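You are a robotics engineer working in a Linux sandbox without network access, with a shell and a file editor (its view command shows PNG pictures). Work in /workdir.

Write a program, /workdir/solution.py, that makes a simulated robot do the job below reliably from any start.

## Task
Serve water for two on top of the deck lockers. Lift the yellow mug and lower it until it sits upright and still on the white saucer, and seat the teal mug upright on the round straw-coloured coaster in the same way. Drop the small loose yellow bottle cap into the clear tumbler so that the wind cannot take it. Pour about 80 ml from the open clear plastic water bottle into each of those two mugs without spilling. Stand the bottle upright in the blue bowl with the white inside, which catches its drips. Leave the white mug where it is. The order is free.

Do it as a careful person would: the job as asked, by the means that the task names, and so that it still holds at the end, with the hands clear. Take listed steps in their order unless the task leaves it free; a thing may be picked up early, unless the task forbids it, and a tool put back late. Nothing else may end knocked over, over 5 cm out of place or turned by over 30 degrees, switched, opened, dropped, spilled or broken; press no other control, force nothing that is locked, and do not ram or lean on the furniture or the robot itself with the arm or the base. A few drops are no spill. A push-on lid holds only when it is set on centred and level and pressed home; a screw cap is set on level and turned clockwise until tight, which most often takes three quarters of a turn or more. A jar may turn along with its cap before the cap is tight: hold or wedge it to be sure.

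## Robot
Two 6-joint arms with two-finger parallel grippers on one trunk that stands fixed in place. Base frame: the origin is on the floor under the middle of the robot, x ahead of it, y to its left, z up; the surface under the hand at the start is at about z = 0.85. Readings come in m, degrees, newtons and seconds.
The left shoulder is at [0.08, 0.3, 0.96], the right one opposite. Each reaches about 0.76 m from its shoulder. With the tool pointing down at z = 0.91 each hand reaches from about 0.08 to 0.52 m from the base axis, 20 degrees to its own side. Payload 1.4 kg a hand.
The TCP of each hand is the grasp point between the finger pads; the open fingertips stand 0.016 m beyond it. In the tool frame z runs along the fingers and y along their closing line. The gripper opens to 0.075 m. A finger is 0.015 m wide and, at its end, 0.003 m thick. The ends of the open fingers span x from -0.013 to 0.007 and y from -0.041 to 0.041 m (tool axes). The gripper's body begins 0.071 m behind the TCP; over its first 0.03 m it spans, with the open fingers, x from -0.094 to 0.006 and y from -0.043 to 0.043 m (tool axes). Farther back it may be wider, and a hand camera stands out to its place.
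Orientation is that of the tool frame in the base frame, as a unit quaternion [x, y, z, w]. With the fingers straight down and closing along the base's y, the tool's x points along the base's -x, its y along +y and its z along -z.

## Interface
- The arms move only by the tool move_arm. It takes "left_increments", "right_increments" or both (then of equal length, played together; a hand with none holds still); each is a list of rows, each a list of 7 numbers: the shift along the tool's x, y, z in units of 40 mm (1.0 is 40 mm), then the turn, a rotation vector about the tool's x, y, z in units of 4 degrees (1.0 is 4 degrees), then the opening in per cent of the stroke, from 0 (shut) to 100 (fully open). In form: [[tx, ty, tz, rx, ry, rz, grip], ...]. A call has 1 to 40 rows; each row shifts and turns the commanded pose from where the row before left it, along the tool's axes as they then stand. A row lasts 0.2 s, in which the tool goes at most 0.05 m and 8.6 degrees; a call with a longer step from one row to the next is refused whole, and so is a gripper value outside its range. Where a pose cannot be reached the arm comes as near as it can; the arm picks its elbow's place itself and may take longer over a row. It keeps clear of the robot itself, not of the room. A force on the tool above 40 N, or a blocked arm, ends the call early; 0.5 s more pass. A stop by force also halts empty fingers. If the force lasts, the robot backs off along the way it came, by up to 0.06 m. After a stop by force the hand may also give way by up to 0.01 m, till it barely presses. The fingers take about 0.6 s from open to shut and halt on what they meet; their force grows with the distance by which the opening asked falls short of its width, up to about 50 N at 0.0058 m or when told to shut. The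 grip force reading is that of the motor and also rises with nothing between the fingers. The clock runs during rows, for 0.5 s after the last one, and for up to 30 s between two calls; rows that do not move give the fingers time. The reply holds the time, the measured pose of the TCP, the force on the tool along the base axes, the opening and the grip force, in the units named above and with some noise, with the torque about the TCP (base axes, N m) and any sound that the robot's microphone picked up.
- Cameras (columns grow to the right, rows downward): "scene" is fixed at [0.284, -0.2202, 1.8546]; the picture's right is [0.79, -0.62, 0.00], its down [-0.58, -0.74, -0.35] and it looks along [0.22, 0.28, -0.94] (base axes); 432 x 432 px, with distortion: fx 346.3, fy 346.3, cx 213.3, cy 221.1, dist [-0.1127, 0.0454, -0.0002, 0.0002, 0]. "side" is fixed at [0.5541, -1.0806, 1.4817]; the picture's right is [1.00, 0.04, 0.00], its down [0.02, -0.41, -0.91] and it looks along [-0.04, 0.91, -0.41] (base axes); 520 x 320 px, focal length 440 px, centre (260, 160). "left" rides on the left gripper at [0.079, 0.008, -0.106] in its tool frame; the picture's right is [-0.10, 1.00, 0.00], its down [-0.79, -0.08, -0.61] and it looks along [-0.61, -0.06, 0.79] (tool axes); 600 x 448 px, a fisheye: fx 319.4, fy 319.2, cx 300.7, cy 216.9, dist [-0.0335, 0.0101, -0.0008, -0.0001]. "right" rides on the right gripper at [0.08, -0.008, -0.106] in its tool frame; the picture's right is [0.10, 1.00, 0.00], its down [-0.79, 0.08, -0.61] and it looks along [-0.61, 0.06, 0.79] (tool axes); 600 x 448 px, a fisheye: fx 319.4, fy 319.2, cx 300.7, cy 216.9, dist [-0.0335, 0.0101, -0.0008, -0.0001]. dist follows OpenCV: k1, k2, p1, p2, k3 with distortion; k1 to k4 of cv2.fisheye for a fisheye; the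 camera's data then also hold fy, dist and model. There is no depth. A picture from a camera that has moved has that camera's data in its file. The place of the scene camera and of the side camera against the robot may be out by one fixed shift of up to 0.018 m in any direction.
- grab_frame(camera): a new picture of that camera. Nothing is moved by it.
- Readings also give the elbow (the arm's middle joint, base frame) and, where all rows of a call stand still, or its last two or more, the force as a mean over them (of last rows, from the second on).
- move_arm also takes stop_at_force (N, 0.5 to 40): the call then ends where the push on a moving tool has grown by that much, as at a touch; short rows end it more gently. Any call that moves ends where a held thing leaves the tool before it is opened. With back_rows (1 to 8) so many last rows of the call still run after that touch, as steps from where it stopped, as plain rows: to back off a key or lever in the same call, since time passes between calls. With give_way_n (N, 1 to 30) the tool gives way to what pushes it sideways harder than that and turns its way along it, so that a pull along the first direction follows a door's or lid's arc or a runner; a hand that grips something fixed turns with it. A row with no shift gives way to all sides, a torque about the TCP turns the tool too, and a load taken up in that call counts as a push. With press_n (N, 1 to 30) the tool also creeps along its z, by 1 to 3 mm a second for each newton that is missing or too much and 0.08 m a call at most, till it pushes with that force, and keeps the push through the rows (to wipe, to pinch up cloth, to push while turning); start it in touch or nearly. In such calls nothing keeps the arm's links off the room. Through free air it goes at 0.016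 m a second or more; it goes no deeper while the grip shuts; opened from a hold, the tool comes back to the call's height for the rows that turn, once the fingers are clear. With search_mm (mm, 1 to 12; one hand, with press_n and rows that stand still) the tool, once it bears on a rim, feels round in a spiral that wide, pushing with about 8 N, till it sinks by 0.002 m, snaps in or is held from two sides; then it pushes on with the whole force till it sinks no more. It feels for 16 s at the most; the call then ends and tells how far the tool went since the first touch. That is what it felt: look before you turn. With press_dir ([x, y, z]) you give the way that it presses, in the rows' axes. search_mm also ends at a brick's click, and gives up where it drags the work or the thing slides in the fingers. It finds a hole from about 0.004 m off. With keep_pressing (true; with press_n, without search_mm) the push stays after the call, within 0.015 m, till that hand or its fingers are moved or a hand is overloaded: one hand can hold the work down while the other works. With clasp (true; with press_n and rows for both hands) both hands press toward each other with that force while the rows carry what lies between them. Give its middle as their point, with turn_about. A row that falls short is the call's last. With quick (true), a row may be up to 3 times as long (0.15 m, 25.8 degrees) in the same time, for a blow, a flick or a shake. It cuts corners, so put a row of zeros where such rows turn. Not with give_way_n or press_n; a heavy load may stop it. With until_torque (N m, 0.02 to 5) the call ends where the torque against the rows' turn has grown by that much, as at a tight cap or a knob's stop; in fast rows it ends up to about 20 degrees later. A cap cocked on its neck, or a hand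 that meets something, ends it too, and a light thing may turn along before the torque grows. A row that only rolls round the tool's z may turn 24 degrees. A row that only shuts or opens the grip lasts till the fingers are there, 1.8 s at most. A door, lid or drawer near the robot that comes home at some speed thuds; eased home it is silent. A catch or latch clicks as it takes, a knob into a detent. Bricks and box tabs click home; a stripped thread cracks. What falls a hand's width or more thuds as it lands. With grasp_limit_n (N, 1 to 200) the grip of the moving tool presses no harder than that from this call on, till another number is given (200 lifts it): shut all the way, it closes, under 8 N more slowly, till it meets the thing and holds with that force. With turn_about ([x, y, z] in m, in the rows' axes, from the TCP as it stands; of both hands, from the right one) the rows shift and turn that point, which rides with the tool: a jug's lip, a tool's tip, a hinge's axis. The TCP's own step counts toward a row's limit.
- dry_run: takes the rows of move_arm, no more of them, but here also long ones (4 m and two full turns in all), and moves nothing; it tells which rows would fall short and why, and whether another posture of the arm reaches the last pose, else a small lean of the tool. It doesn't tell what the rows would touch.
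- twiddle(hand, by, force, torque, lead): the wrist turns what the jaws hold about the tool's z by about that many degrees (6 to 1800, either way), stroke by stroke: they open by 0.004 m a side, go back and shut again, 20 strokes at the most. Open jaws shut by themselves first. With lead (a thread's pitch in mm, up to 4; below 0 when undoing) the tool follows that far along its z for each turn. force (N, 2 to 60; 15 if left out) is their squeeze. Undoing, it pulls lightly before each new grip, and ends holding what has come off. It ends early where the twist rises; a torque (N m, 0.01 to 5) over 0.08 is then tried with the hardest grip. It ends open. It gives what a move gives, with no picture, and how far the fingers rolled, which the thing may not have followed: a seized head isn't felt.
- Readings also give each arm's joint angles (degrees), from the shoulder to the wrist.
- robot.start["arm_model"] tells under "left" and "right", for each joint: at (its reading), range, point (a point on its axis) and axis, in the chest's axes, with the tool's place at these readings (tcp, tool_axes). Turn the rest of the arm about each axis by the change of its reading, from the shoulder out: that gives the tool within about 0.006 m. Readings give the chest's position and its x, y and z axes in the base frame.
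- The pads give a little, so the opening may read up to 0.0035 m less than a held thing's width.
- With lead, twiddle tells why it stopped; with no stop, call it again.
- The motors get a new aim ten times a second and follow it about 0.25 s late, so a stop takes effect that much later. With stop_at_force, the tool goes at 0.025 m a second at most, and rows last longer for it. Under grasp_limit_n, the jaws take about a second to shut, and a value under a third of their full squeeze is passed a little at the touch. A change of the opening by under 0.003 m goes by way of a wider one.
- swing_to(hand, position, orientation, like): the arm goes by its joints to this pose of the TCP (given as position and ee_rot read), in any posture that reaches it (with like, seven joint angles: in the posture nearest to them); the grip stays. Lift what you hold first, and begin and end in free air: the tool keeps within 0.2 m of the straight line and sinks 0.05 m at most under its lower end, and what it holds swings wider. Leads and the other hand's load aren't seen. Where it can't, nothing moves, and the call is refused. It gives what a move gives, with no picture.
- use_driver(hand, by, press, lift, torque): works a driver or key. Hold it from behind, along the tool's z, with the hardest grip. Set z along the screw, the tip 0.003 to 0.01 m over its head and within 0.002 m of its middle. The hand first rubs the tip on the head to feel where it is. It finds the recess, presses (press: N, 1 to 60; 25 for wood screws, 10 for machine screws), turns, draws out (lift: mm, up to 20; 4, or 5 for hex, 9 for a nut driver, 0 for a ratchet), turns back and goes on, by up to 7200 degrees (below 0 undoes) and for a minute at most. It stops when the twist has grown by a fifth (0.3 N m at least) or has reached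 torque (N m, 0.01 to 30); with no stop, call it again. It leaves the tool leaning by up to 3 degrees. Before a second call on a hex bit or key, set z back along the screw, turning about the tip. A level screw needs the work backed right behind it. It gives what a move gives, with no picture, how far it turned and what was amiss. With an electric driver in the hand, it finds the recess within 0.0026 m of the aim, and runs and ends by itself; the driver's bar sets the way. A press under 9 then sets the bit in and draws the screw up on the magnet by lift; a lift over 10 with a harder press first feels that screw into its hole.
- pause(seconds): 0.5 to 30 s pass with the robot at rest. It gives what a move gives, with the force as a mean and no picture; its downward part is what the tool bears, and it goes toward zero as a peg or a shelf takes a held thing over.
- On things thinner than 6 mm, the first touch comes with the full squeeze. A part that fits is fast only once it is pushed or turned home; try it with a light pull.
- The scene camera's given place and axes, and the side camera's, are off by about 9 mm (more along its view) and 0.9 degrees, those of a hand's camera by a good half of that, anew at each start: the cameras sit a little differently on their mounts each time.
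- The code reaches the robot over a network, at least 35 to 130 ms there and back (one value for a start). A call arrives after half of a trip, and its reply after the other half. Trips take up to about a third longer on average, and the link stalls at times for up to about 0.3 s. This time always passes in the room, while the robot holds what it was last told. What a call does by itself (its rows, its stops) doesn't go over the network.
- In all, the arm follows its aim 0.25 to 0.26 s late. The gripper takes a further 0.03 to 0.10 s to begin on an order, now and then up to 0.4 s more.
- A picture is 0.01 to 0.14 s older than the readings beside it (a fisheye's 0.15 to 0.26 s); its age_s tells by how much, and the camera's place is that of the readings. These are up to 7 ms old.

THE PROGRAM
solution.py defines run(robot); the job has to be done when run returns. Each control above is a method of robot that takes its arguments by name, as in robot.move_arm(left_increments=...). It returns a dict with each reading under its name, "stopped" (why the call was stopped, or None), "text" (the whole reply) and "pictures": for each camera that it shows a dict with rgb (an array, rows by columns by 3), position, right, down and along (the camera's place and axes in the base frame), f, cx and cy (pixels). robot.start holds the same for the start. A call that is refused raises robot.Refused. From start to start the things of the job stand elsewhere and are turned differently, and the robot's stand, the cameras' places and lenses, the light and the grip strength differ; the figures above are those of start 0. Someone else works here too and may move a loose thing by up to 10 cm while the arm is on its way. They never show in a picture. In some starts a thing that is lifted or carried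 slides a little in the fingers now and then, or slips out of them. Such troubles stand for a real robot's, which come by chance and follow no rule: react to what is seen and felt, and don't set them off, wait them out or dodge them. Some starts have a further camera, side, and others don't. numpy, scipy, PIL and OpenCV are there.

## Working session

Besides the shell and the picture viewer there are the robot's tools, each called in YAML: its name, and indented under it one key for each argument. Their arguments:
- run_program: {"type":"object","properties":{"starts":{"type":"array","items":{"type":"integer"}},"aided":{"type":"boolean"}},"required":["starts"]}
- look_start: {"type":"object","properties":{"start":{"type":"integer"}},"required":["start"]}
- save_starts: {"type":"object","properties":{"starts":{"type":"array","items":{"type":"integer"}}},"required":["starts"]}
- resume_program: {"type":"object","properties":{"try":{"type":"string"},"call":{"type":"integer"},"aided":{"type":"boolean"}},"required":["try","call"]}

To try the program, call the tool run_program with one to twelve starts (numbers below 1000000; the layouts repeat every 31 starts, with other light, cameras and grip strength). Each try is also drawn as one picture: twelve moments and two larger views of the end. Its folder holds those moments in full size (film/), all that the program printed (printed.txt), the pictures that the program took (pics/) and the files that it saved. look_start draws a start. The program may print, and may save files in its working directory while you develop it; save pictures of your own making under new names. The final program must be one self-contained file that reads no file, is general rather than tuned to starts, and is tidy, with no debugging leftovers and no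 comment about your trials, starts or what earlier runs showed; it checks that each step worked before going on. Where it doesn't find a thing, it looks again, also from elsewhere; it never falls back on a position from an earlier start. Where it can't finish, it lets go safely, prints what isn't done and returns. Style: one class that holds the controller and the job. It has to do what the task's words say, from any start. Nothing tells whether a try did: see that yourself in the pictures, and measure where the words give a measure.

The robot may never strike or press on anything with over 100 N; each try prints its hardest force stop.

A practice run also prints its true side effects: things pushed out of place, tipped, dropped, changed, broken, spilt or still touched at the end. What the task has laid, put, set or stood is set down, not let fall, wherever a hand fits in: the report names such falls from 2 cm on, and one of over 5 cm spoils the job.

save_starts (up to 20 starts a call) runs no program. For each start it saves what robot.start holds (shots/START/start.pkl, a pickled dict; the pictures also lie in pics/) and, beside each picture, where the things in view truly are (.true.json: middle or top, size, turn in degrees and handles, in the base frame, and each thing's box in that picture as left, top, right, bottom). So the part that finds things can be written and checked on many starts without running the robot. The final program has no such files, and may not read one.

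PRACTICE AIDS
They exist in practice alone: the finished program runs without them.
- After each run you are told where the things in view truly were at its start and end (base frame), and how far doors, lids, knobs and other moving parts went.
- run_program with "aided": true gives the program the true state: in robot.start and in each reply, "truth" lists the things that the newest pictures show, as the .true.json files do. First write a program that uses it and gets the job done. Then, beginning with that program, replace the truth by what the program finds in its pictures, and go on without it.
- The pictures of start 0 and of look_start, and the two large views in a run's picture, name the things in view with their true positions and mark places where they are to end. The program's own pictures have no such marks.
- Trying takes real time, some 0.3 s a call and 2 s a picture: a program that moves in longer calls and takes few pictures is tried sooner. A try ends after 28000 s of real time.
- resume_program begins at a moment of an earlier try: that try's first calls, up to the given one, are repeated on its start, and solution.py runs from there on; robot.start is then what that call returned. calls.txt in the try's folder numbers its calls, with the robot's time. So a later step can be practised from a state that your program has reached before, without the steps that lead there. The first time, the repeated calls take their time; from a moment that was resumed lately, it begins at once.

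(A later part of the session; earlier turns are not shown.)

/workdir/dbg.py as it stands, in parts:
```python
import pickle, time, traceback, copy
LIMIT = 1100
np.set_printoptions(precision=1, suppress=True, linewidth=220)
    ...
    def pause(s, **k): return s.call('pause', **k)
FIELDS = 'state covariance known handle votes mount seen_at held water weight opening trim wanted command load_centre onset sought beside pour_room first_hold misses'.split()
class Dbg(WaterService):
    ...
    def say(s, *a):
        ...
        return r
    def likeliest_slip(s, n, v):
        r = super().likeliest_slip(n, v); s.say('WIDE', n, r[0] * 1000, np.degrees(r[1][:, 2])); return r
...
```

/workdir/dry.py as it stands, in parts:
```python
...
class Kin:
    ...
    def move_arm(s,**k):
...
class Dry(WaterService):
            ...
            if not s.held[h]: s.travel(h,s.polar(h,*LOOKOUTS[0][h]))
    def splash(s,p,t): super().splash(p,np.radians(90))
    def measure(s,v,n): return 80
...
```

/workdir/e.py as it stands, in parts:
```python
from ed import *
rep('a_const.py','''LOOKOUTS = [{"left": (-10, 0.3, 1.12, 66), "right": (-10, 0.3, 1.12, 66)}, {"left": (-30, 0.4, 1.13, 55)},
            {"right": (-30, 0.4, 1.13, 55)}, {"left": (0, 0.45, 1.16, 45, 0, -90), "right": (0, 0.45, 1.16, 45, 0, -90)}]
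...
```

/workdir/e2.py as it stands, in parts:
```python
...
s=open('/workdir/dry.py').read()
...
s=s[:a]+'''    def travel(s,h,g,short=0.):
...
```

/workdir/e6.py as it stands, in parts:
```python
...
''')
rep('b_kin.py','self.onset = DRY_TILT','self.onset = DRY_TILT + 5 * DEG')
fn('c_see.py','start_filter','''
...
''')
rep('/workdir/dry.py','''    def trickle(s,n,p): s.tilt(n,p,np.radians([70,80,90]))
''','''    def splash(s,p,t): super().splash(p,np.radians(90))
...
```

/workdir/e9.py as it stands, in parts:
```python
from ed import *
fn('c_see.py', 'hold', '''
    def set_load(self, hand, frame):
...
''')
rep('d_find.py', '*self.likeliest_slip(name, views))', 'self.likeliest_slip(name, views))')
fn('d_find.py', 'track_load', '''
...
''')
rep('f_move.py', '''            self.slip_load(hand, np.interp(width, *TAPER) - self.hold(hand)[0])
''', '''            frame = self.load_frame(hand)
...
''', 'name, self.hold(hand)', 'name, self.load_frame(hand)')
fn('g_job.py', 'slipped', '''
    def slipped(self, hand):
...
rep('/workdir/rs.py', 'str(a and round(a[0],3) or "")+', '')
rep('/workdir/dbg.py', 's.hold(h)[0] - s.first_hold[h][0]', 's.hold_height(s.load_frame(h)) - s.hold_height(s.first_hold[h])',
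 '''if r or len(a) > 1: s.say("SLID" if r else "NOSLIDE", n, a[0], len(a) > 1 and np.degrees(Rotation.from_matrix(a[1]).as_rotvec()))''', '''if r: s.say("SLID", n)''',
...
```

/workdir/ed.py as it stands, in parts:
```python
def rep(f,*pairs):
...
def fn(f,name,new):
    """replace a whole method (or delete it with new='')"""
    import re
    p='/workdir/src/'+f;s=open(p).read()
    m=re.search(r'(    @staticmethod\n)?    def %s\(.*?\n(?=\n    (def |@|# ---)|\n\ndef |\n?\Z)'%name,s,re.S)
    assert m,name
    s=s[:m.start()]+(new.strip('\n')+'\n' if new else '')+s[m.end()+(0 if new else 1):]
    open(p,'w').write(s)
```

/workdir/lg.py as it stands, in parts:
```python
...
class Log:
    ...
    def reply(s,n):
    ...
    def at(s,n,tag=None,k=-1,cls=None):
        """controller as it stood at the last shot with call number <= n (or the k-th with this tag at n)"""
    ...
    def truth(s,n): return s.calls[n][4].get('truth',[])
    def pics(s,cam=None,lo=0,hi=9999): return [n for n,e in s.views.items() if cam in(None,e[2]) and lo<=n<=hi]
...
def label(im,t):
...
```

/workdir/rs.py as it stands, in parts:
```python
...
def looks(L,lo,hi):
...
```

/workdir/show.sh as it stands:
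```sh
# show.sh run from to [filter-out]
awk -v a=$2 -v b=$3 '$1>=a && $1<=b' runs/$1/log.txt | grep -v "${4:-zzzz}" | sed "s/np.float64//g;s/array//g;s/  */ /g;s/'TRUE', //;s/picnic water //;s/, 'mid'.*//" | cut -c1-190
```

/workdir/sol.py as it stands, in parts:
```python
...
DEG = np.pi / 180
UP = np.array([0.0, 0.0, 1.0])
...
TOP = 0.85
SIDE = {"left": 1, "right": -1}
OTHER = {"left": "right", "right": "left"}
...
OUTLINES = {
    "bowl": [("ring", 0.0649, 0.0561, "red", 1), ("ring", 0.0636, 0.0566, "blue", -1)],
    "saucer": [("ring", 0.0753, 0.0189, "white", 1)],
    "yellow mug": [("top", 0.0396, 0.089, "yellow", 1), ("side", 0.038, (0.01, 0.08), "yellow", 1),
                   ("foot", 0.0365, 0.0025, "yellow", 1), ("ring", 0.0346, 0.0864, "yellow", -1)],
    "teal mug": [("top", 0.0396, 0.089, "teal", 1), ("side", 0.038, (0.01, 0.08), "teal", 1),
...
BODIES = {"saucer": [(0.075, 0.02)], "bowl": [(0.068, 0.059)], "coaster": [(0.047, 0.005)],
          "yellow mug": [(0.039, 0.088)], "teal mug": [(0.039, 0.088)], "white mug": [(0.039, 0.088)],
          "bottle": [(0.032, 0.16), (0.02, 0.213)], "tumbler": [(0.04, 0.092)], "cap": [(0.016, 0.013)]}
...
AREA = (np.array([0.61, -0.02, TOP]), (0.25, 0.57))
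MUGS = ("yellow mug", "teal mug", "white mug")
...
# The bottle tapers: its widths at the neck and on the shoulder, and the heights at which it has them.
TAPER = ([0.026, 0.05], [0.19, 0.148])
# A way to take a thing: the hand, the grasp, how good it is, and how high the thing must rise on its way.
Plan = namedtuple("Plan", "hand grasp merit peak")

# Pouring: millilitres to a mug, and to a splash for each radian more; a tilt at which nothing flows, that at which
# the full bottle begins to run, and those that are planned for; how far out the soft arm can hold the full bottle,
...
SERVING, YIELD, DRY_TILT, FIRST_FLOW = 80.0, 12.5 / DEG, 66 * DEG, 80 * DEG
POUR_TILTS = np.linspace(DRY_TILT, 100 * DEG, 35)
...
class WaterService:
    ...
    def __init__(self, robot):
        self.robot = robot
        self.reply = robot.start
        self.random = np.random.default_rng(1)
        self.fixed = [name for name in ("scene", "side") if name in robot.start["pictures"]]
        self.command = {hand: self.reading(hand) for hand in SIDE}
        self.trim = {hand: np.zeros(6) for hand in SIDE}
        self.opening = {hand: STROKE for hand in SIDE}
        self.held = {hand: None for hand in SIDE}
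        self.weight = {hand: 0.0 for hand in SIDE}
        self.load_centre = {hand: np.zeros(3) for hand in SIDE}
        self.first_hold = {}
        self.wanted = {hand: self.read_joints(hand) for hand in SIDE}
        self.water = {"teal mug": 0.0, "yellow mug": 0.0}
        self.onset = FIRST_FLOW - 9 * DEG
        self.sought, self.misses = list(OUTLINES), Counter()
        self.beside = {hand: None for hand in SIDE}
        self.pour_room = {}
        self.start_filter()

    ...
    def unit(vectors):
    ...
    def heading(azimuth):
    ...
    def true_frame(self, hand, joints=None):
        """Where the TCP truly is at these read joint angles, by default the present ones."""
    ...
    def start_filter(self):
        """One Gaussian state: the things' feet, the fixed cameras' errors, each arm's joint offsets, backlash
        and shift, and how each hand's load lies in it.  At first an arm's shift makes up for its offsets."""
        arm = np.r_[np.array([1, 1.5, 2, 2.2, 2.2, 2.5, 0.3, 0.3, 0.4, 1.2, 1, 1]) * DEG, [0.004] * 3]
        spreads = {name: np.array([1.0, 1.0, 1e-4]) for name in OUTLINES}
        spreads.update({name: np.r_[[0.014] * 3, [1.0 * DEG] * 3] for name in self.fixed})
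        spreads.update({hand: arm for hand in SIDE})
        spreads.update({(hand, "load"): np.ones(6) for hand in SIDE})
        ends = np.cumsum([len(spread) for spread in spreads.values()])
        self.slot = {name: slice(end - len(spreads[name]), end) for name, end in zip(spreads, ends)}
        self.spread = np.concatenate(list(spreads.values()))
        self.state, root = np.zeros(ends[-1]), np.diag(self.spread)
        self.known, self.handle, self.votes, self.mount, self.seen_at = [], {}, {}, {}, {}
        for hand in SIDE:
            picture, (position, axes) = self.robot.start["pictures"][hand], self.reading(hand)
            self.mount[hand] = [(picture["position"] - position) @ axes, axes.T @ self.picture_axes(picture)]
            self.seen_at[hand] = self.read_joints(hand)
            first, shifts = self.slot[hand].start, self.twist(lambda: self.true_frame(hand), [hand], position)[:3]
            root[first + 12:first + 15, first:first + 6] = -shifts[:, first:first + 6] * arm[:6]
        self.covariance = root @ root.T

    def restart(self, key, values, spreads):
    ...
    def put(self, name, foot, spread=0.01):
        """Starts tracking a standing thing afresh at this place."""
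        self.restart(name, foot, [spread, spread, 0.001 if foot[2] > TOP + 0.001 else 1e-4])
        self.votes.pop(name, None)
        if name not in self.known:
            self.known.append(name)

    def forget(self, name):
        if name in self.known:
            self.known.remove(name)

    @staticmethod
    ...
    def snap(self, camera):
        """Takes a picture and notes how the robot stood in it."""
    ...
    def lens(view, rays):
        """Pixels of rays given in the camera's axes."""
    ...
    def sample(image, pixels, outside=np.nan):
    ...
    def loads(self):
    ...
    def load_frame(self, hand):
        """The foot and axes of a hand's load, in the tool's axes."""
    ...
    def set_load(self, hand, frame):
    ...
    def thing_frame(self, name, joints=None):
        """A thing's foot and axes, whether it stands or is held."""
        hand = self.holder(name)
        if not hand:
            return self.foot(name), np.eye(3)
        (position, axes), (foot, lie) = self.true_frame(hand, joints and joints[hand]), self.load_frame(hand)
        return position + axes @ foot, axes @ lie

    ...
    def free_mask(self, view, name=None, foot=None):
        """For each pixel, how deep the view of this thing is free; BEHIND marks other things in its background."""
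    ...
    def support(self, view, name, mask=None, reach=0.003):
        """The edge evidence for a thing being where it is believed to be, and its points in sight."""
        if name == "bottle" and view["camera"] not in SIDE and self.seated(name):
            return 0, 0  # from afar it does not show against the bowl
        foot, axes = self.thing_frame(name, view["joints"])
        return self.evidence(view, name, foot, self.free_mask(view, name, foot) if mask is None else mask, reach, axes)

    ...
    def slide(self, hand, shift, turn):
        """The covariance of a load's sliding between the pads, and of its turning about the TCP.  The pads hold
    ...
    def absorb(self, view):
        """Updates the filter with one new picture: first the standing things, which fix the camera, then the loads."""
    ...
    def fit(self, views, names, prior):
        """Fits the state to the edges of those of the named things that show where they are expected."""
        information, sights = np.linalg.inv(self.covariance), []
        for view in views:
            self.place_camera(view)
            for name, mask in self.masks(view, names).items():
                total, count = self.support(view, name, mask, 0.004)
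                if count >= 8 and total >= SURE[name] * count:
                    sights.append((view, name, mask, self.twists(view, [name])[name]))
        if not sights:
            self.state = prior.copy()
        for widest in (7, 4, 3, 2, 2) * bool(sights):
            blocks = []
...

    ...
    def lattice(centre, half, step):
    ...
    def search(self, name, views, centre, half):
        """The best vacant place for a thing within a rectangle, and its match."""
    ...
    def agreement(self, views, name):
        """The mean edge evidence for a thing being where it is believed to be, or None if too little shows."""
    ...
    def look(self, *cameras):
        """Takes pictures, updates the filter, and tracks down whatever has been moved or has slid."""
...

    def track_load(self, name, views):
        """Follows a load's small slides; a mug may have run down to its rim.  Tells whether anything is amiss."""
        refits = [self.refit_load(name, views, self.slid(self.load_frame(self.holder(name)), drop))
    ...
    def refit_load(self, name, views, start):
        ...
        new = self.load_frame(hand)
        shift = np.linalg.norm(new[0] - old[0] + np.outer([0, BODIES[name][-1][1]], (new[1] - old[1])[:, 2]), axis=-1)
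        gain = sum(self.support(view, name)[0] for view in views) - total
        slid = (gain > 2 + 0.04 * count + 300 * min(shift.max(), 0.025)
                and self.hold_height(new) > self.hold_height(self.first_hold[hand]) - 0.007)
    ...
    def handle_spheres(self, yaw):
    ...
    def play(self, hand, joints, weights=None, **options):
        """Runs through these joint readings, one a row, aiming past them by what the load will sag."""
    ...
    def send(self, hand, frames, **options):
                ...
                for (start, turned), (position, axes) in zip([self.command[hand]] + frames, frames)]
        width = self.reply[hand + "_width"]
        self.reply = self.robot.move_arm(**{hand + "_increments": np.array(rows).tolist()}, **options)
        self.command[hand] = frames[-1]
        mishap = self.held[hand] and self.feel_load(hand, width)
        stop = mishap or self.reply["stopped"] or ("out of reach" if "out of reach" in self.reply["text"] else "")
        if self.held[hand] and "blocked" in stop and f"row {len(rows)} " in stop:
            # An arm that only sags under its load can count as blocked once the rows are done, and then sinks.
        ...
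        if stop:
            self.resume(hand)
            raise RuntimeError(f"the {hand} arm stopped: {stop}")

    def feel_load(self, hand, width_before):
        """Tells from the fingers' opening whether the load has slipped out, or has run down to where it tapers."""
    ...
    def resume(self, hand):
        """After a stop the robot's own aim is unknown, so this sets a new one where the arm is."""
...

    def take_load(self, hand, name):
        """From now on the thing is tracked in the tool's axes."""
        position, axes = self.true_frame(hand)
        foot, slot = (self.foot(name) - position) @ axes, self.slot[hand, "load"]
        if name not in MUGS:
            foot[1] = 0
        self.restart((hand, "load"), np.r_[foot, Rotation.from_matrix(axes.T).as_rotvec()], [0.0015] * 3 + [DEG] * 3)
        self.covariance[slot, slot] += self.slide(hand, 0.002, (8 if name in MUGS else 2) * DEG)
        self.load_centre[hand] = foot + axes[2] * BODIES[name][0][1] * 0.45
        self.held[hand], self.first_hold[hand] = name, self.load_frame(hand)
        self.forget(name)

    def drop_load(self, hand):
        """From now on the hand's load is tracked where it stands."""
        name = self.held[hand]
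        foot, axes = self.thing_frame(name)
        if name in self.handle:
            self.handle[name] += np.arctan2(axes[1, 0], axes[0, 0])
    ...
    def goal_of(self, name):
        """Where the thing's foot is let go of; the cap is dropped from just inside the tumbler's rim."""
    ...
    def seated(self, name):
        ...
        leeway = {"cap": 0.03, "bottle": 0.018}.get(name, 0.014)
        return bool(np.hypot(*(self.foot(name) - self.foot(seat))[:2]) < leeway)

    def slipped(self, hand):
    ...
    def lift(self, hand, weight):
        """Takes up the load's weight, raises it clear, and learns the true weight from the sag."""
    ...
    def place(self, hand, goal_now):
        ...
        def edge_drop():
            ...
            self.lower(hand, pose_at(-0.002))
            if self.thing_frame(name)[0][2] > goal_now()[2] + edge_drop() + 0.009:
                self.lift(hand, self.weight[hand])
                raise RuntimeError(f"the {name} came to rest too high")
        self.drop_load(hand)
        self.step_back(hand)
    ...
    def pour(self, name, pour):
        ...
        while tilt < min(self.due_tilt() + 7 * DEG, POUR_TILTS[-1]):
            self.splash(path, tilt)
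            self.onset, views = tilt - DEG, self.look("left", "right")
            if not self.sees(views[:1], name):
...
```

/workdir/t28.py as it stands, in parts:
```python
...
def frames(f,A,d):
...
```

```bash
cd /workdir && sed -n 1,215p src/e_plan.py
```

```text
    # ------------------------------------------------------------------ planning

    def optimise(self, merit, low, high, count):
        """The best parameters in a box and their merit, by sampling ever closer round the best so far."""
        low, high = np.array(low), np.array(high)
        draws = self.random.uniform(low, high, (count, len(low)))
        for width in (0.12, 0.06, 0.025):
            elite = draws[np.argsort(-merit(draws))[:12]]
            draws = elite[np.arange(count // 3) % len(elite)]
            draws[len(elite):] += width * (high - low) * self.random.standard_normal(draws[len(elite):].shape)
            draws = draws.clip(low, high)
        merits = merit(draws)
        return draws[merits.argmax()], merits.max()

    def handle_spheres(self, yaw):
        centres = HANDLE[1:5, :1] * self.heading(np.asarray(yaw))[..., None, :] + HANDLE[1:5, 1:] * UP
        return np.concatenate([centres, np.full(centres.shape[:-1] + (1,), 0.011)], -1)

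    def hand_spheres(self, opening, name=None, load=None):
        """Spheres round a hand and the thing that it carries, in the tool's axes."""
        spheres = [self.both_fingers(FINGER, opening), PALM]
        if name:
            edge = self.heading(np.arange(8) * np.pi / 4) * (BODIES[name][0][0] - 0.008) + 0.01 * UP
            parts = [np.c_[edge, np.full(8, 0.01)]]
            parts += [[(0, 0, z, radius)] for radius, height in BODIES[name]
                      for z in np.arange(height - radius / 2, radius, -0.03)]
            parts = np.concatenate(parts + ([self.handle_spheres(self.handle[name])] if name in self.handle else []))
            spheres.append(np.c_[load[0] + parts[:, :3] @ load[1].T, parts[:, 3]])
        return np.concatenate(spheres)

    def own_spheres(self, hand):
        name = self.held[hand]
        return self.hand_spheres(self.reply[hand + "_width"], name, name and self.load_frame(hand))

    def arm_spheres(self, hand, poses, spheres):
        """The spheres round a whole arm at these poses, in the base frame, and the joints' room."""
        joints, room = self.joints_for(hand, poses)
        links, radii = self.forward(hand, joints, links=True)
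        centres = np.concatenate([poses[..., None, :3] + spheres[:, :3] @ self.axes(poses).swapaxes(-1, -2), links], -2)
        radii = np.broadcast_to(np.r_[spheres[:, 3], radii][:, None], centres.shape[:-1] + (1,))
        return np.concatenate([centres, radii], -1), room

    def obstacles(self, hand=None, skip=(), gone=()):
        """Upright cylinders (x, y, radius, top) and spheres to keep off.  A skipped mug leaves its handle;
        with a hand, the other arm counts too."""
        names = [name for name in self.known if name not in gone]
        cylinders = [(*self.foot(name)[:2], radius, self.foot(name)[2] + height)
                     for name in names if name not in skip for radius, height in BODIES[name]]
        balls = [self.handle_spheres(self.handle[name]) + np.r_[self.foot(name), 0]
                 for name in names if name in self.handle]
        if hand:
            other = OTHER[hand]
            balls.append(self.arm_spheres(other, self.true_pose(other), self.own_spheres(other))[0] + [0, 0, 0, 0.01])
        return np.reshape(cylinders, (-1, 4)), np.concatenate(balls + [np.zeros((0, 4))])

    def gaps(self, spheres, obstacles, floor=TOP - 0.005):
        """The least distance of each set of spheres from the obstacles, the floor and the railing; distances
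        beyond a hand's width are not told apart."""
        x, y, z, radius = np.ascontiguousarray(np.moveaxis(np.float32(spheres), -1, 0))
        railing = max([0.81] + [self.foot(name)[0] + BODIES[name][0][0] + 0.02 for name in self.known])
        gaps = np.minimum(z - floor, railing - x)
        for cx, cy, size, top in np.float32(obstacles[0]):
            out, over = np.sqrt((x - cx) ** 2 + (y - cy) ** 2) - size, z - top
            apart = np.sqrt(np.maximum(out, 0) ** 2 + np.maximum(over, 0) ** 2)
            gaps = np.minimum(gaps, apart + np.minimum(np.maximum(out, over), 0))
        low, high = (np.array([bound(part) for part in (x, y, z)]) for bound in (np.min, np.max))
        balls = obstacles[1]
        near = np.linalg.norm(balls[:, :3] - balls[:, :3].clip(low, high), axis=-1) < balls[:, 3] + 0.11
        for cx, cy, cz, size in np.float32(balls[near]):
            gaps = np.minimum(gaps, np.sqrt((x - cx) ** 2 + (y - cy) ** 2 + (z - cz) ** 2) - size)
        return (gaps - radius).min(-1)

    def clearance(self, hand, poses, spheres, obstacles, **floor):
        """How far the arm keeps from everything at each pose; negative too where a pose is out of reach."""
        spheres, room = self.arm_spheres(hand, poses, spheres)
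        gaps = self.gaps(spheres, obstacles, **floor)
        return np.where(room > 0, gaps, np.minimum(gaps, 0) + 0.2 * room - 0.005)

    def route(self, hand, start, goal, spheres, obstacles, carrying):
        """Poses along a smooth curve that keeps clear of everything, and keeps low with a load; or None."""

        def curve(bends, count):
            t = np.linspace(0, 1, count)[:, None]
            humps = t * (1 - t) * np.c_[4 * (1 - t) ** 2, 6 * t * (1 - t), 4 * t * t]
            return start + t * (goal - start) + humps @ bends

        def costs(bends):
            poses = curve(bends, 24)
            gaps = self.clearance(hand, poses, spheres, obstacles)
            steps = np.linalg.norm(np.diff(poses, axis=-2) * SCALE, axis=-1)
            danger = np.maximum(wide - gaps, 0) ** 2 + 0.1 * np.maximum(0.006 - gaps, 0)
            height = carrying * np.maximum(poses[..., 1:, 2] - min(start[2], goal[2]), 0)
            return (steps * (1 + 30 * height) + (steps + 0.004) * 8000 * (danger[..., 1:] + danger[..., :-1])).sum(-1)

        def varied(elite, count, width):
            noise = self.random.standard_normal((count, 3, 6)) + self.random.standard_normal((count, 1, 6))
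            bends = elite[np.arange(count) % len(elite)] + width * spread * noise * self.random.random((count, 1, 1))
            return np.concatenate([elite, bends])

        wide, elite = 0.024 if carrying else 0.03, np.zeros((1, 3, 6))
        span = np.clip(np.linalg.norm((goal - start) * SCALE), 0.12, 0.25)
        spread = span * np.array([0.35, 0.35, 0.35, 1.2, 0 if carrying else 1.2, 0])
        for effort in range(4):
            for width in (1 + effort, 1, 0.6, 0.4, 0.25, 0.15) * bool(effort):
                bends = varied(elite, 80 * effort * (1 + (width > 1)), width)
                elite = bends[np.argsort(costs(bends))[:8]]
            poses = curve(elite[0], 80)
            gaps = self.clearance(hand, poses, spheres, obstacles)
            ends = min(gaps[0], gaps[-1]) - 0.003
            if gaps[-1] < -0.004:
                return None
            if gaps.min() > min((wide, 0.012, 0.009, 0.006)[effort], ends) and (effort or gaps[20:60].min() > wide):
                return poses
        return None

    def polar(self, hand, azimuth, radius, height, pitch, yaw=0, roll=0):
        """The true pose for one that is read, given from the arm's base in degrees that count outward."""
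        angles = np.array([azimuth + yaw, 0, roll]) * SIDE[hand] * DEG + [0, pitch * DEG, 0]
        place = BASE * [1, SIDE[hand], 0] + radius * self.heading(np.array(azimuth * SIDE[hand] * DEG)) + height * UP
        return self.as_pose(*self.true_frame(hand, self.inverse(hand, place, self.axes(np.r_[place, angles]))[0]))

    @staticmethod
    def bearing(hand, place):
        return np.arctan2(place[1] - BASE[1] * SIDE[hand], place[0] - BASE[0])

    def grasp_poses(self, name, foot, grasps):
        """The pose of each grasp (azimuth, pitch, variant), and the step back from it into free air.
        A mug is pinched at its rim, on the side that the variant's sign gives."""
        azimuth, pitch, variant = np.moveaxis(grasps, -1, 0)
        ahead, angles = self.heading(azimuth), np.stack([azimuth, pitch, 0 * pitch], -1)
        apex = self.axes(np.concatenate([ahead, angles], -1)) @ APEX
        if name == "bottle":
            position, back = foot + 0.004 * ahead + (0.1 + 0.012 * variant[..., None]) * UP, -0.07 * ahead
        elif name == "cap":
            position, back = foot + 0.002 * ahead + 0.001 * UP - apex, 0.035 * UP + 0 * ahead
        else:
            slope = np.tan(pitch)[..., None]
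            depth = np.minimum(0.021, 0.04 * slope)
            chord = depth / slope + np.minimum(depth / np.tan(pitch[..., None] + 42 * DEG), 0)
            wall = 0.0355 * np.sign(variant[..., None]) * np.cross(UP, ahead)
            position, back = foot + wall + chord / 2 * ahead + (0.088 - depth) * UP - apex, (depth + 0.02) * UP
        return np.concatenate([position, angles], -1), np.concatenate([back, 0 * back], -1)

    def farther(self, hand, place, margin):
        """The shift of a pose that tests whether the arm has this much reach to spare."""
        return np.r_[(margin + SHORTFALL) * self.heading(self.bearing(hand, place)), 0, 0, 0]

    def contact_clearance(self, hand, name, foot, grasps, obstacles, margin=0.0):
        """The clearance of grasps on a thing at this foot, from the step back to the hold, with a margin of reach."""
        poses, back = self.grasp_poses(name, foot, grasps)
        room = self.joints_for(hand, poses + self.farther(hand, foot, margin))[1]
        gaps = self.clearance(hand, np.stack([poses, poses + back]), self.hand_spheres(GRIPS[name].opening), obstacles,
                              floor=TOP - (0.022 if name == "cap" else 0.005)).min(0)
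        return np.where(room > 0, gaps, np.minimum(gaps, 0) + 0.2 * room - 0.005)

    def goal_clearance(self, hand, name, goal, grasps, turns, obstacles, margin):
        """The same where the thing has been carried to the goal and turned."""
        grasps = grasps + np.multiply.outer(turns, [1, 0, 0])
        gaps = self.contact_clearance(hand, name, goal, grasps, obstacles, margin)
        if name in self.handle:
            handles = self.handle_spheres(self.handle[name] + turns) + np.r_[goal, 0]
            gaps = np.minimum(gaps, self.gaps(handles, obstacles) + 0.005)
        return gaps

    def plan_grasp(self, name, goal):
        """The best way to take a thing and carry it to the goal, or None."""
        hands = [hand for hand in (["right"] if name == "bottle" else SIDE) if not self.held[hand]]
        for margin in (0.03, 0.018, 0.008, 0.0, -0.004):
            plans = [plan for plan in (self.best_grasp(hand, name, goal, margin) for hand in hands) if plan]
            if plans:
                return max(plans, key=lambda plan: plan.merit - 12 * plan.peak)
        return None

    def best_grasp(self, hand, name, goal, margin):
        """One hand's best grasp with this margin of reach, or None."""
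        foot, pitches = self.foot(name), np.array(GRIPS[name].pitches) * DEG
        here = self.obstacles(skip=[name])
        there = self.obstacles(skip=["tumbler"] * (name == "cap"), gone=[name])
        offset = np.array([self.bearing(hand, foot), 0, 0])

        def gaps(draws):
            grasps = draws[..., :3] + offset
            turns = self.bearing(hand, goal) + draws[..., 3] - grasps[..., 0]
            return np.minimum(self.contact_clearance(hand, name, foot, grasps, here, max(margin, 0.002)),
                              self.goal_clearance(hand, name, goal, grasps, turns, there, margin))

        def merit(draws):
            free = gaps(draws)
            return (120 * np.minimum(free, 0.008) + 25 * np.minimum(free, 0.022) - draws[:, ::3] ** 2 @ [0.15, 0.15]
                    - 2 * np.abs(draws[:, 1] - pitches[1]) - 0.2 * (name == "bottle") * draws[:, 2])

        best, score = self.optimise(merit, [-1.2, pitches[0], -1, -1.2], [1.2, pitches[2], 1, 1.2], 900)
        if gaps(best) < 0:
            return None
        grasp = best[:3] + offset
        start = self.grasp_poses(name, foot, grasp)[0]
        load = (foot - start[:3]) @ self.axes(start), self.axes(start).T
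        end = self.carry_poses(load, goal + self.hover_height(name, goal) * UP, self.bearing(hand, goal) + best[3])
        start[2] += self.hover_height(name, foot)
        way = self.route(hand, start, end, self.hand_spheres(0.01, name, load), self.obstacles(gone=[name]), True)
        return None if way is None else Plan(hand, grasp, score, way[:, 2].max() - start[2])

    def carry_poses(self, load, foot, azimuths, tilts=np.eye(3)):
        """The poses at which a load has its foot there and is upright, with the tool at these azimuths; tilts
        turn it further about the foot."""
        spin = np.asarray(azimuths) - np.arctan2(load[1][2, 1], load[1][2, 0])
        axes = tilts @ self.turn(2, spin) @ load[1].T
        return self.as_pose(foot - axes @ load[0], axes)

    def plan_placing(self, hand, goal):
        """The best stance for setting a hand's load down at the goal, and the clearance there.  A stance is the
        tool's azimuth and a slight lean of the load, which lets the arm reach farther."""
        name, load = self.held[hand], self.load_frame(hand)
        yaws, leans = (grid.ravel() * DEG for grid in np.meshgrid(np.arange(-70, 71, 2), np.arange(0, 9.1, 1.5)))
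        azimuths = self.bearing(hand, goal) + yaws
```

```bash
cd /workdir && python - <<'E'
from ed import *
rep('a_const.py','''TAPER = ([0.026, 0.05], [0.19, 0.148])
''','''TAPER = ([0.026, 0.05], [0.19, 0.148])
# The height of the bottle's waist, where it is grasped, and how widely it may slide in the fingers: down its axis,
# along the tool's y and z, and about the tool's axes.
WAIST, BOTTLE_SLIDES = 0.1, np.array([0.025, 0.001, 0.006, DEG, 8 * DEG, DEG])
''')
rep('b_kin.py','self.first_hold = {}\n','self.first_hold, self.label, self.label_slide = {}, {}, np.zeros(6)\n')
rep('c_see.py','''        self.known, self.handle, self.votes, self.mount, self.seen_at = [], {}, {}, {}, {}
''','''        self.known, self.lean, self.handle, self.votes, self.mount, self.seen_at = [], {}, {}, {}, {}, {}
''','''        self.votes.pop(name, None)
''','''        self.votes.pop(name, None)
        self.lean.pop(name, None)
''','''        """A thing's foot and axes, whether it stands or is held."""
''','''        """A thing's foot and axes, whether it stands or is held.  One that leans is tracked by its waist."""
''','''            return self.foot(name), np.eye(3)
''','''            axes = self.lean.get(name, np.eye(3))
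            return self.foot(name) + WAIST * (UP - axes[:, 2]), axes
''','''view["camera"] not in SIDE and self.seated(name):''','''view["camera"] not in SIDE and (self.seated(name) or name in self.lean):''')
fn('d_find.py','match','''
    def match(self, views, name, feet, masks, reach, axes=np.eye(3)):
        """How well a thing would fit the pictures at each of these feet: up to 1, and 0 where it is unseen."""
        evidence = [self.evidence(view, name, feet, mask, reach, axes) for view, mask in zip(views, masks)]
        total, count = np.sum(evidence, 0)
        return total / (count + 4 * len(OUTLINES[name]) + 6)
''')
fn('d_find.py','locate','''
    def search_leaning(self, views):
        """The best way for the bottle to lean in the bowl: its place, its match and its axes."""
        views = [view for view in views if view["camera"] in SIDE]
        masks, finds = [self.free_mask(view, "bottle") for view in views], []
        places = self.lattice(self.goal_of("bottle") + 0.003 * UP, (0.01, 0.01), 0.002)
        for angle, about in product(np.arange(7, 17, 3) * DEG, self.heading(np.arange(20) * np.pi / 10)):
            axes = Rotation.from_rotvec(angle * about).as_matrix()
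            scores = self.match(views, "bottle", places + WAIST * (UP - axes[:, 2]), masks, 0.003, axes)
            finds.append((places[scores.argmax()], scores.max(), axes))
        return max(finds, key=lambda find: find[1])

    def locate(self, name, views, centre=AREA[0], half=AREA[1], least=0.33):
        """Searches for a thing and tracks it from where it is found.  Tells whether it was."""
        (foot, score), lean = self.search(name, views, centre, half), None
        if name == "bottle" and score <= least and "bowl" in self.known and {view["camera"] for view in views} & {*SIDE}:
            foot, score, lean = self.search_leaning(views)
        if score > least:
            self.put(name, foot, 0.02)
            if lean is not None:
                self.lean[name] = lean
            for view in sorted(views, key=lambda view: -(self.agreement([view], name) or 0)):
                self.fit([view], [name], self.state.copy())
        return score > least
''')
rep('d_find.py','''        for view in views:
            self.absorb(view)
        slid = [name for name in self.loads() if name != "cap" and self.track_load(name, views)]
''','''        followed = ["bottle" for view in views if self.held.get(view["camera"]) == "bottle" and self.follow_label(view)]
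        for view in views:
            self.absorb(view)
        slid = [name for name in self.loads() if name not in ["cap", *followed] and self.track_load(name, views)]
''','''    def track_load(self, name, views):
''','''    def shades(self, view, blur, points, frames):
        """The light and dark, at this scale, on points of a load that has these frames in the hand that looks."""
        (eye, axes), (feet, lies) = self.mount[view["camera"]], frames
        rays = np.float32(points) @ np.float32(lies.swapaxes(-1, -2) @ axes) + np.float32((feet - eye) @ axes)[:, None]
        fine, broad = (cv2.GaussianBlur(np.log(view["image"].mean(-1) + 12), (0, 0), k * blur) for k in (1, 2.5))
        return self.sample(np.tanh((fine - broad) / (0.06 * blur)), self.lens(view, rays), 0)

    def learn_label(self, hand):
        """Notes the boldest marks on the label of the bottle that this hand has just grasped."""
        view = self.snap(hand)
        self.absorb(view)
        foot, lie = self.first_hold[hand] = self.load_frame(hand)
        facing = np.arctan2(*((self.mount[hand][0] - foot) @ lie)[1::-1])
        around, heights = np.meshgrid(facing + np.linspace(-60, 60, 100) * DEG, np.linspace(0.064, 0.119, 100))
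        points, self.label_slide = 0.0328 * self.heading(around.ravel()) + heights.reshape(-1, 1) * UP, np.zeros(6)
        for blur in (1, 3):
            shades = self.shades(view, blur, points, (foot[None], lie[None]))[0]
            bold = np.argsort(-np.abs(shades))[:2100 * blur:3 * blur ** 2]
            self.label[blur] = points[bold], self.unit(shades[bold])

    def follow_label(self, view):
        """Follows the held bottle's slides by the marks on its label.  Tells whether they were found."""
        hand, elite = view["camera"], self.label_slide[None]
        foot, lie = self.first_hold[hand]
        for blur, count, width, keep in ((3, 3000, 1, 20), (3, 1000, 0.25, 10), (1, 600, 0.1, 5), (1, 400, 0.04, 3),
                                         (1, 300, 0.015, 1)):
            noise = width ** np.array([1, 0.4, 0.7, 0.4, 0.7, 0.4]) * self.random.standard_normal((count, 6))
            slides = np.r_[[self.label_slide], elite, elite[np.arange(count) % len(elite)] + noise * BOTTLE_SLIDES]
            turns = Rotation.from_rotvec(slides[:, 3:]).as_matrix()
            feet = turns @ foot - np.abs(slides[:, :1]) * (turns @ lie[:, 2]) + slides[:, :3] * [0, 1, 1]
            points, marks = self.label[blur]
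            scores = self.unit(self.shades(view, blur, points, (feet, turns @ lie))) @ marks
            order = np.argsort(0.002 * ((slides / BOTTLE_SLIDES) ** 2).sum(-1) - scores)
            elite, best = slides[order[:keep]], order[0]
        last, new = ((feet[index], turns[index] @ lie) for index in (0, best))
        if scores[best] > scores[0] + 0.1 and self.moved("bottle", last, new) > 0.004:
            self.label_slide, slot = slides[best], self.slot[hand, "load"]
            if scores[best] > 0.5:
                self.set_load(hand, new)
                self.covariance[slot, slot] += self.slide(hand, 0.002, 2 * DEG)
        return scores[best] > 0.5

    @staticmethod
    def moved(name, old, new):
        """How far a thing's foot or its top, whichever is more, has gone from one frame to another."""
        shifts = new[0] - old[0] + np.outer([0, BODIES[name][-1][1]], (new[1] - old[1])[:, 2])
        return np.linalg.norm(shifts, axis=-1).max()

    def track_load(self, name, views):
''','''        shift = np.linalg.norm(new[0] - old[0] + np.outer([0, BODIES[name][-1][1]], (new[1] - old[1])[:, 2]), axis=-1)
''','','min(shift.max(), 0.025)','min(self.moved(name, old, new), 0.025)')
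rep('e_plan.py','(0.1 + 0.012 * variant[..., None])','(WAIST + 0.012 * variant[..., None])')
rep('f_move.py','''        width = self.reply[hand + "_width"]
        self.reply = self.robot.move_arm(**{hand + "_increments": np.array(rows).tolist()}, **options)
        self.command[hand] = frames[-1]
        mishap = self.held[hand] and self.feel_load(hand, width)
        stop = mishap or self.reply["stopped"] or ("out of reach" if "out of reach" in self.reply["text"] else "")
''','''        before = self.reply
        self.reply = self.robot.move_arm(**{hand + "_increments": np.array(rows).tolist()}, **options)
        self.command[hand] = frames[-1]
        mishaps = {arm: self.held[arm] and self.feel_load(arm, before[arm + "_width"]) for arm in SIDE}
        stop = (mishaps[hand] or mishaps[OTHER[hand]] or self.reply["stopped"]
                or ("out of reach" if "out of reach" in self.reply["text"] else ""))
''','''            self.resume(hand)
            raise''','''            for arm in SIDE:
                if arm == hand or mishaps[arm] or f"({arm} hand)" in stop:
                    self.resume(arm)
            raise''')
fn('f_move.py','take_load','''
    def take_load(self, hand, name):
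        """From now on the thing is tracked in the tool's axes.  The pads centre and square all but a mug."""
        (position, axes), (foot, lie) = self.true_frame(hand), self.thing_frame(name)
        if name in self.lean:
            lie = Rotation.from_rotvec(Rotation.from_matrix(lie).as_rotvec() @ axes[:, 1] * axes[:, 1]).as_matrix()
        foot, lie, slot = (foot - position) @ axes, axes.T @ lie, self.slot[hand, "load"]
        if name not in MUGS:
            foot[1] = 0
        self.restart((hand, "load"), np.r_[foot, Rotation.from_matrix(lie).as_rotvec()], [0.0015] * 3 + [DEG] * 3)
        self.covariance[slot, slot] += self.slide(hand, 0.002, (8 if name in MUGS else 2) * DEG)
        self.load_centre[hand] = foot + lie[:, 2] * BODIES[name][0][1] * 0.45
        self.held[hand], self.first_hold[hand] = name, self.load_frame(hand)
        self.forget(name)
        if name == "bottle":
            self.learn_label(hand)
''')
rep('c_see.py','''        if name in self.known:
            self.known.remove(name)
''','''        self.lean.pop(name, None)
        if name in self.known:
            self.known.remove(name)
''','''        self.votes.pop(name, None)
        self.lean.pop(name, None)
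''','''        self.votes.pop(name, None)
        self.lean.pop(name, None)
''')
rep('g_job.py','''        return bool(np.hypot(*(self.foot(name) - self.foot(seat))[:2]) < leeway)
''','''        return name not in self.lean and bool(np.hypot(*(self.foot(name) - self.foot(seat))[:2]) < leeway)
''','''            if self.thing_frame(name)[0][2] > goal_now()[2] + edge_drop() + 0.009:
                self.lift(hand, self.weight[hand])
                raise RuntimeError(f"the {name} came to rest too high")
''','''            if name == "bottle":
                self.look(hand)
            miss = self.thing_frame(name)[0] - goal_now()
            if miss[2] > edge_drop() + 0.009 or name == "bottle" and np.hypot(*miss[:2]) > 0.008:
                self.lift(hand, self.weight[hand])
                raise RuntimeError(f"the {name} came to rest off its place")
''','''            self.splash(path, tilt)
''','''            self.splash(path, tilt, 16 if self.water[name] < SERVING - 15 else 9)
''')
fn('g_job.py','splash','''
    def splash(self, path, tilt, rows):
        """Tilts the bottle that far, lets it run for so many rows, tilts it back and lets the water calm."""
        shares = np.r_[np.sin(np.arange(1, 9) * np.pi / 16), np.ones(rows), 0.8, 0.5, 0.2, np.zeros(22)]
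        tilts = DRY_TILT + shares * (tilt - DRY_TILT)
        self.play("right", np.array([np.interp(tilts, POUR_TILTS, joint) for joint in path.T]).T)
''')
rep('/workdir/dry.py','def splash(s,p,t): super().splash(p,np.radians(90))','def learn_label(s,h): pass\n    def splash(s,p,t,n): super().splash(p,np.radians(90),n)')
rep('/workdir/dbg.py',"first_hold misses'","first_hold misses lean label_slide'","    def likeliest_slip(s, n, v):","""    def follow_label(s, v):
        a = s.label_slide; r = super().follow_label(v)
        if not r or a is not s.label_slide: s.say('LABEL', r, s.label_slide[:3] * 1000, np.degrees(s.label_slide[3:]))
        return r
    def search_leaning(s, v):
        r = super().search_leaning(v); s.say('LEAN', r[0] * 1000, '%.2f' % r[1], np.degrees(r[2][:2, 2])); return r
    def likeliest_slip(s, n, v):""","LIMIT = 1100","LIMIT = 1500")
E
python mk.py dbg.py; python smoke.py | tail -3; awk 'length>120' sol.py
cat > t30.py <<'E'
from lg import *
import os,time
for run in sorted(os.listdir('runs')):
    if not run.startswith(('022','024')): continue
    L=Log(run)
    E=[e for e in L.shots if e[0]=='lower' and e[2]['held']['right']=='bottle']
    if not E: continue
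    a=[x for x in L.shots if x[0]=='after' and x[1]>E[-1][1]][0];b=[x for x in L.shots if x[0]=='before' and x[1]>E[-1][1]][0]
    w=L.at(a[1],'after',0)
    if 'bottle' not in w.known: continue
    V=[L.view(w,n) for n in L.pics(None,b[1]+1,a[1])];t0=time.time()
    up=w.search('bottle',V,w.foot('bottle'),(.02,.02));f,sc,A=w.search_leaning(V)
    T=[t for k in L.views if k>E[-1][1] for t in L.truth(k) if 'bottle' in t['name']][-1]
    print(run,'agree %.2f up %.2f lean %.2f'%(w.agreement(V,'bottle') or -1,up[1],sc),(f-w.foot('bowl'))*1000,np.degrees(A[:2,2]),T['tilt'],'%.1fs'%(time.time()-t0))
E
OMP_NUM_THREADS=1 python t30.py
```

```text
Water is served.
        if name == "bottle" and score <= least and "bowl" in self.known and {view["camera"] for view in views} & {*SIDE}:
022_start104 agree 0.25 up 0.19 lean 0.31 [-2.  4. 10.] [-15.8   0. ] 0 3.4s
022_start106 agree 0.38 up 0.27 lean 0.30 [ 0.  2. 10.] [-9.9  0. ] 0 4.0s
022_start107 agree 0.48 up 0.30 lean 0.42 [-4.  2. 10.] [-15.8   0. ] 0 3.2s
022_start108 agree 0.29 up 0.32 lean 0.35 [-2.  8. 10.] [-5.8  8. ] 1 4.4s
022_start109 agree 0.29 up 0.22 lean 0.30 [ 4.  4. 10.] [-12.3   4. ] 0 4.3s
022_start111 agree 0.32 up 0.30 lean 0.25 [-2.  4. 10.] [-6.6  2.2] 0 4.2s
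022_start112 agree 0.26 up 0.30 lean 0.34 [-6.  6. 10.] [-15.    4.9] 0 3.5s
022_start115 agree 0.60 up 0.25 lean 0.41 [-4.  2. 10.] [-15.8   0. ] 0 2.9s
022_start57 agree 0.45 up 0.28 lean 0.39 [-2.  2. 10.] [ 2.2 -6.6] 6 3.5s
022_start95 agree 0.44 up 0.23 lean 0.31 [  6. -10.  10.] [-5.6  4.1] 0 4.3s
022_start98 agree 0.33 up 0.22 lean 0.36 [ 0.  2. 10.] [-9.9  0. ] 0 4.2s
024_start106 agree 0.36 up 0.18 lean 0.26 [-4.  8. 10.] [-15.    4.9] 0 4.1s
024_start108 agree 0.36 up 0.30 lean 0.41 [-4. 10. 10.] [-7.6 10.4] 1 4.4s
024_start109 agree 0.29 up 0.24 lean 0.32 [ 8.  8. 10.] [-12.8   9.3] 0 4.3s
024_start113 agree 0.41 up 0.28 lean 0.36 [ 8.  2. 10.] [-7.  0.] 0 3.9s
024_start54 agree 0.43 up 0.21 lean 0.31 [ 2.  4. 10.] [-4.1  5.6] 0 4.2s
024_start56 agree 0.35 up 0.22 lean 0.33 [ 2.  4. 10.] [-4.1  5.6] 0 4.1s
024_start57 agree 0.14 up 0.25 lean 0.29 [-10.   6.  10.] [-10.4   7.6] 10 3.4s
024_start58 agree 0.37 up 0.22 lean 0.28 [-6. -2. 10.] [-6.6  2.2] 0 4.2s
024_start59 agree 0.31 up 0.21 lean 0.43 [-2.  0. 10.] [-15.8   0. ] 0 3.6s
024_start60 agree 0.49 up 0.25 lean 0.34 [-8.  2. 10.] [-15.8   0. ] 0 3.4s
024_start61 agree 0.62 up 0.25 lean 0.42 [ 2.  2. 10.] [-9.9  0. ] 0 3.9s
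```

```bash
cd /workdir && cat > t31.py <<'E'
from lg import *
import os,time
L=Log('024_start57')
for a in [x for x in L.shots if x[0]=='after' and 256<x[1]<335]:
    b=[x for x in L.shots if x[0]=='before' and x[1]<a[1]][-1]
    w=L.at(a[1],'after',0);N=L.pics(None,b[1]+1,a[1])
    V=[L.view(w,n) for n in N]
    up=w.search('bottle',V,w.foot('bowl'),(.03,.03));f,sc,A=w.search_leaning(V)
    print(N,'up %.2f lean %.2f'%(up[1],sc),(f-w.foot('bowl'))*1000,np.degrees(A[:2,2]))
E
OMP_NUM_THREADS=1 python t31.py; python full.py 024_start57 263 270 275 281
```

```text
[262, 263, 264, 265] up 0.19 lean 0.21 [-2.  8. 10.] [-7.  0.]
[269, 270, 271, 272] up 0.28 lean 0.28 [ 4.  2. 10.] [-12.3   4. ]
[275, 276] up 0.00 lean 0.00 [-10. -10.  10.] [ 0. -7.]
[280, 281, 282, 283] up 0.20 lean 0.19 [-2.  6. 10.] [-15.    4.9]
[290, 291, 292, 293] up 0.19 lean 0.21 [-4.  8. 10.] [-7.  0.]
[297, 298, 299, 300] up 0.28 lean 0.29 [ 8.  2. 10.] [-12.3   4. ]
[303, 304] up 0.00 lean 0.00 [-10. -10.  10.] [ 0. -7.]
[308, 309] up 0.16 lean 0.20 [ 0.  8. 10.] [-12.8   9.3]
[316, 317] up 0.16 lean 0.23 [-2.  4. 10.] [-6.6  2.2]
[321, 322, 323, 324] up 0.31 lean 0.31 [ 6.  2. 10.] [-12.3   4. ]
[327, 328] up 0.00 lean 0.00 [-10. -10.  10.] [ 0. -7.]
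[332, 333] up 0.16 lean 0.21 [-2.  6. 10.] [-15.    4.9]
```

```bash
cd /workdir && python - <<'E'
from ed import *
import re
def old(f,name):
    s=open('/workdir/bak/s024/'+f).read()
    return re.search(r'(    @staticmethod\n)?    def %s\(.*?\n(?=\n    (def |@|# ---)|\n\ndef |\n?\Z)'%name,s,re.S).group(0)
import shutil
shutil.copy('bak/s024/c_see.py','src/c_see.py');shutil.copy('bak/s024/e_plan.py','src/e_plan.py')
fn('d_find.py','search_leaning','')
for n in('match','locate'): fn('d_find.py',n,old('d_find.py',n))
fn('f_move.py','take_load',old('f_move.py','take_load').rstrip('\n')+'''
        if name == "bottle":
            self.learn_label(hand)
''')
rep('a_const.py','''# The height of the bottle's waist, where it is grasped, and how widely it may slide in the fingers: down its axis,
# along the tool's y and z, and about the tool's axes.
WAIST, BOTTLE_SLIDES = 0.1, np.array(''','''# How widely the bottle may slide in the fingers: down its own axis, along the tool's y and z, and about its three axes.
BOTTLE_SLIDES = np.array(''')
rep('g_job.py','return name not in self.lean and bool(','return bool(')
rep('e_plan.py','''        balls = [self.handle_spheres(self.handle[name]) + np.r_[self.foot(name), 0]
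''','''        if "bowl" in names and self.misses["bottle"] and "bottle" not in self.known + self.loads():
            cylinders.append((*self.foot("bowl")[:2], 0.05, TOP + 0.22))  # the bottle may stand there unseen
        balls = [self.handle_spheres(self.handle[name]) + np.r_[self.foot(name), 0]
''')
rep('/workdir/dbg.py',"misses lean label_slide","misses label_slide","""    def search_leaning(s, v):
        r = super().search_leaning(v); s.say('LEAN', r[0] * 1000, '%.2f' % r[1], np.degrees(r[2][:2, 2])); return r
""","")
E
python mk.py dbg.py; python smoke.py | tail -3; awk 'length>120' sol.py; diff -r bak/s024 src | grep -c '^[<>]'
cat > t32.py <<'E'
"""replay the looks with the held bottle through the new code"""
from lg import *
for run in sys.argv[1:]:
    L=Log(run);lab=None;out=[]
    for b in [x for x in L.shots if x[0]=='before' and x[2]['held']['right']=='bottle']:
        a=[x for x in L.shots if x[0]=='after' and x[1]>b[1]][0];w=L.at(b[1],'before',-1);w.reply=L.reply(a[1])
        N=L.pics(None,b[1]+1,a[1]);cams=[L.views[n][2] for n in N]
        w.snap=lambda c:L.view(w,N[cams.index(c)])
        if lab is None or np.any(key!=w.first_hold['right'][0]):
            key=w.first_hold['right'][0];w.learn_label('right');lab=w.label,w.first_hold,w.label_slide;continue
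        w.label,w.first_hold,w.label_slide=lab;w.fixed=[c for c in w.fixed if c in cams]
        V=w.look(*cams)
        f,A=w.thing_frame('bottle');T=[t['tilt'] for k in N for t in L.truth(k) if 'bottle' in t['name']]
        if w.label_slide is not lab[2]: print(run,a[1],'slide',w.label_slide[:3]*1000,np.degrees(w.label_slide[3:]),'tilt',np.degrees(A[:2,2]),'%.1f'%np.degrees(np.arccos(A[2,2])),T[:1],[(v['camera'],round(w.agreement([v],'bottle') or -1,2)) for v in V])
        lab=w.label,w.first_hold,w.label_slide
E
OMP_NUM_THREADS=1 python t32.py 024_start57 024_start59 024_start60 022_start57 2>&1 | sed 's/np.float64//g' | cut -c1-200
```

```text
Water is served.
88
024_start57 203 slide [0.7 0.  2. ] [-1.  -4.  -0.6] tilt [-37.   36.1] 64.4 [66] [('left', (0.64)), ('right', (0.66)), ('scene', (0.85)), ('side', (0.93))]
024_start57 225 slide [-5.2  0.   1. ] [-0.9 -4.2 -0.9] tilt [-0.6 -0.1] 0.6 [2] [('right', (0.38)), ('scene', (0.41)), ('left', (-0.33)), ('side', (0.73))]
024_start57 239 slide [12.8 -0.4 -0.8] [-0.1 -3.6 -0.9] tilt [-0.1  0.9] 0.9 [3] [('right', (0.29)), ('scene', (0.38)), ('left', (0.15)), ('side', (0.66))]
024_start59 142 slide [-6.6  0.2 -0.9] [-0.6 -2.7 -1.3] tilt [-1.1  1.6] 2.0 [2] [('scene', (0.42)), ('right', (0.58)), ('side', (0.71))]
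024_start59 240 slide [ 5.  0. -0.] [-0.3 -7.6 -1.4] tilt [-8.8 50.7] 63.9 [65] [('left', (0.76)), ('right', (0.55))]
024_start59 246 slide [-5.8 -0.   0.5] [  0.1 -10.3  -1.4] tilt [-9.3 50.5] 63.7 [63] [('left', (0.32)), ('right', (0.5)), ('scene', (0.82)), ('side', (0.35))]
024_start60 228 slide [-1.1 -0.2 -2.6] [-1.7 -1.5  0.7] tilt [-22.1  47.2] 65.4 [66] [('left', (0.81)), ('right', (0.54))]
024_start60 245 slide [ 0.1 -0.2 -2.7] [-0.8 -3.5  1.1] tilt [-1.1  0.3] 1.2 [2] [('right', (0.63)), ('scene', (0.49))]
022_start57 177 slide [-6.9 -0.2 -0.3] [-0.8 -1.6 -0.8] tilt [-0.7 -1.1] 1.3 [1] [('left', (0.75)), ('right', (0.52)), ('scene', (0.43)), ('side', (0.53))]
022_start57 189 slide [-10.7  -0.4  -0.6] [-1.8 -4.7 -0.3] tilt [-38.6  34.2] 64.2 [66] [('right', (0.49)), ('left', (0.89)), ('scene', (0.77)), ('side', (0.71))]
022_start57 209 slide [-10.3   0.    1.7] [-1.5 -7.5 -1.1] tilt [-37.9  35.9] 65.8 [66] [('left', (0.53)), ('right', (0.59))]
022_start57 219 slide [-11.2  -0.4   2.1] [ -0.5 -10.   -1.2] tilt [-38.9  35. ] 66.1 [67] [('left', (0.58)), ('right', (0.51)), ('scene', (0.71)), ('side', (0.71))]
022_start57 225 slide [21.3 -0.1  1.9] [ -0.6 -11.9  -1.5] tilt [-1.4  1.6] 2.1 [2] [('right', (0.43)), ('scene', (0.51)), ('side', (0.69))]
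```

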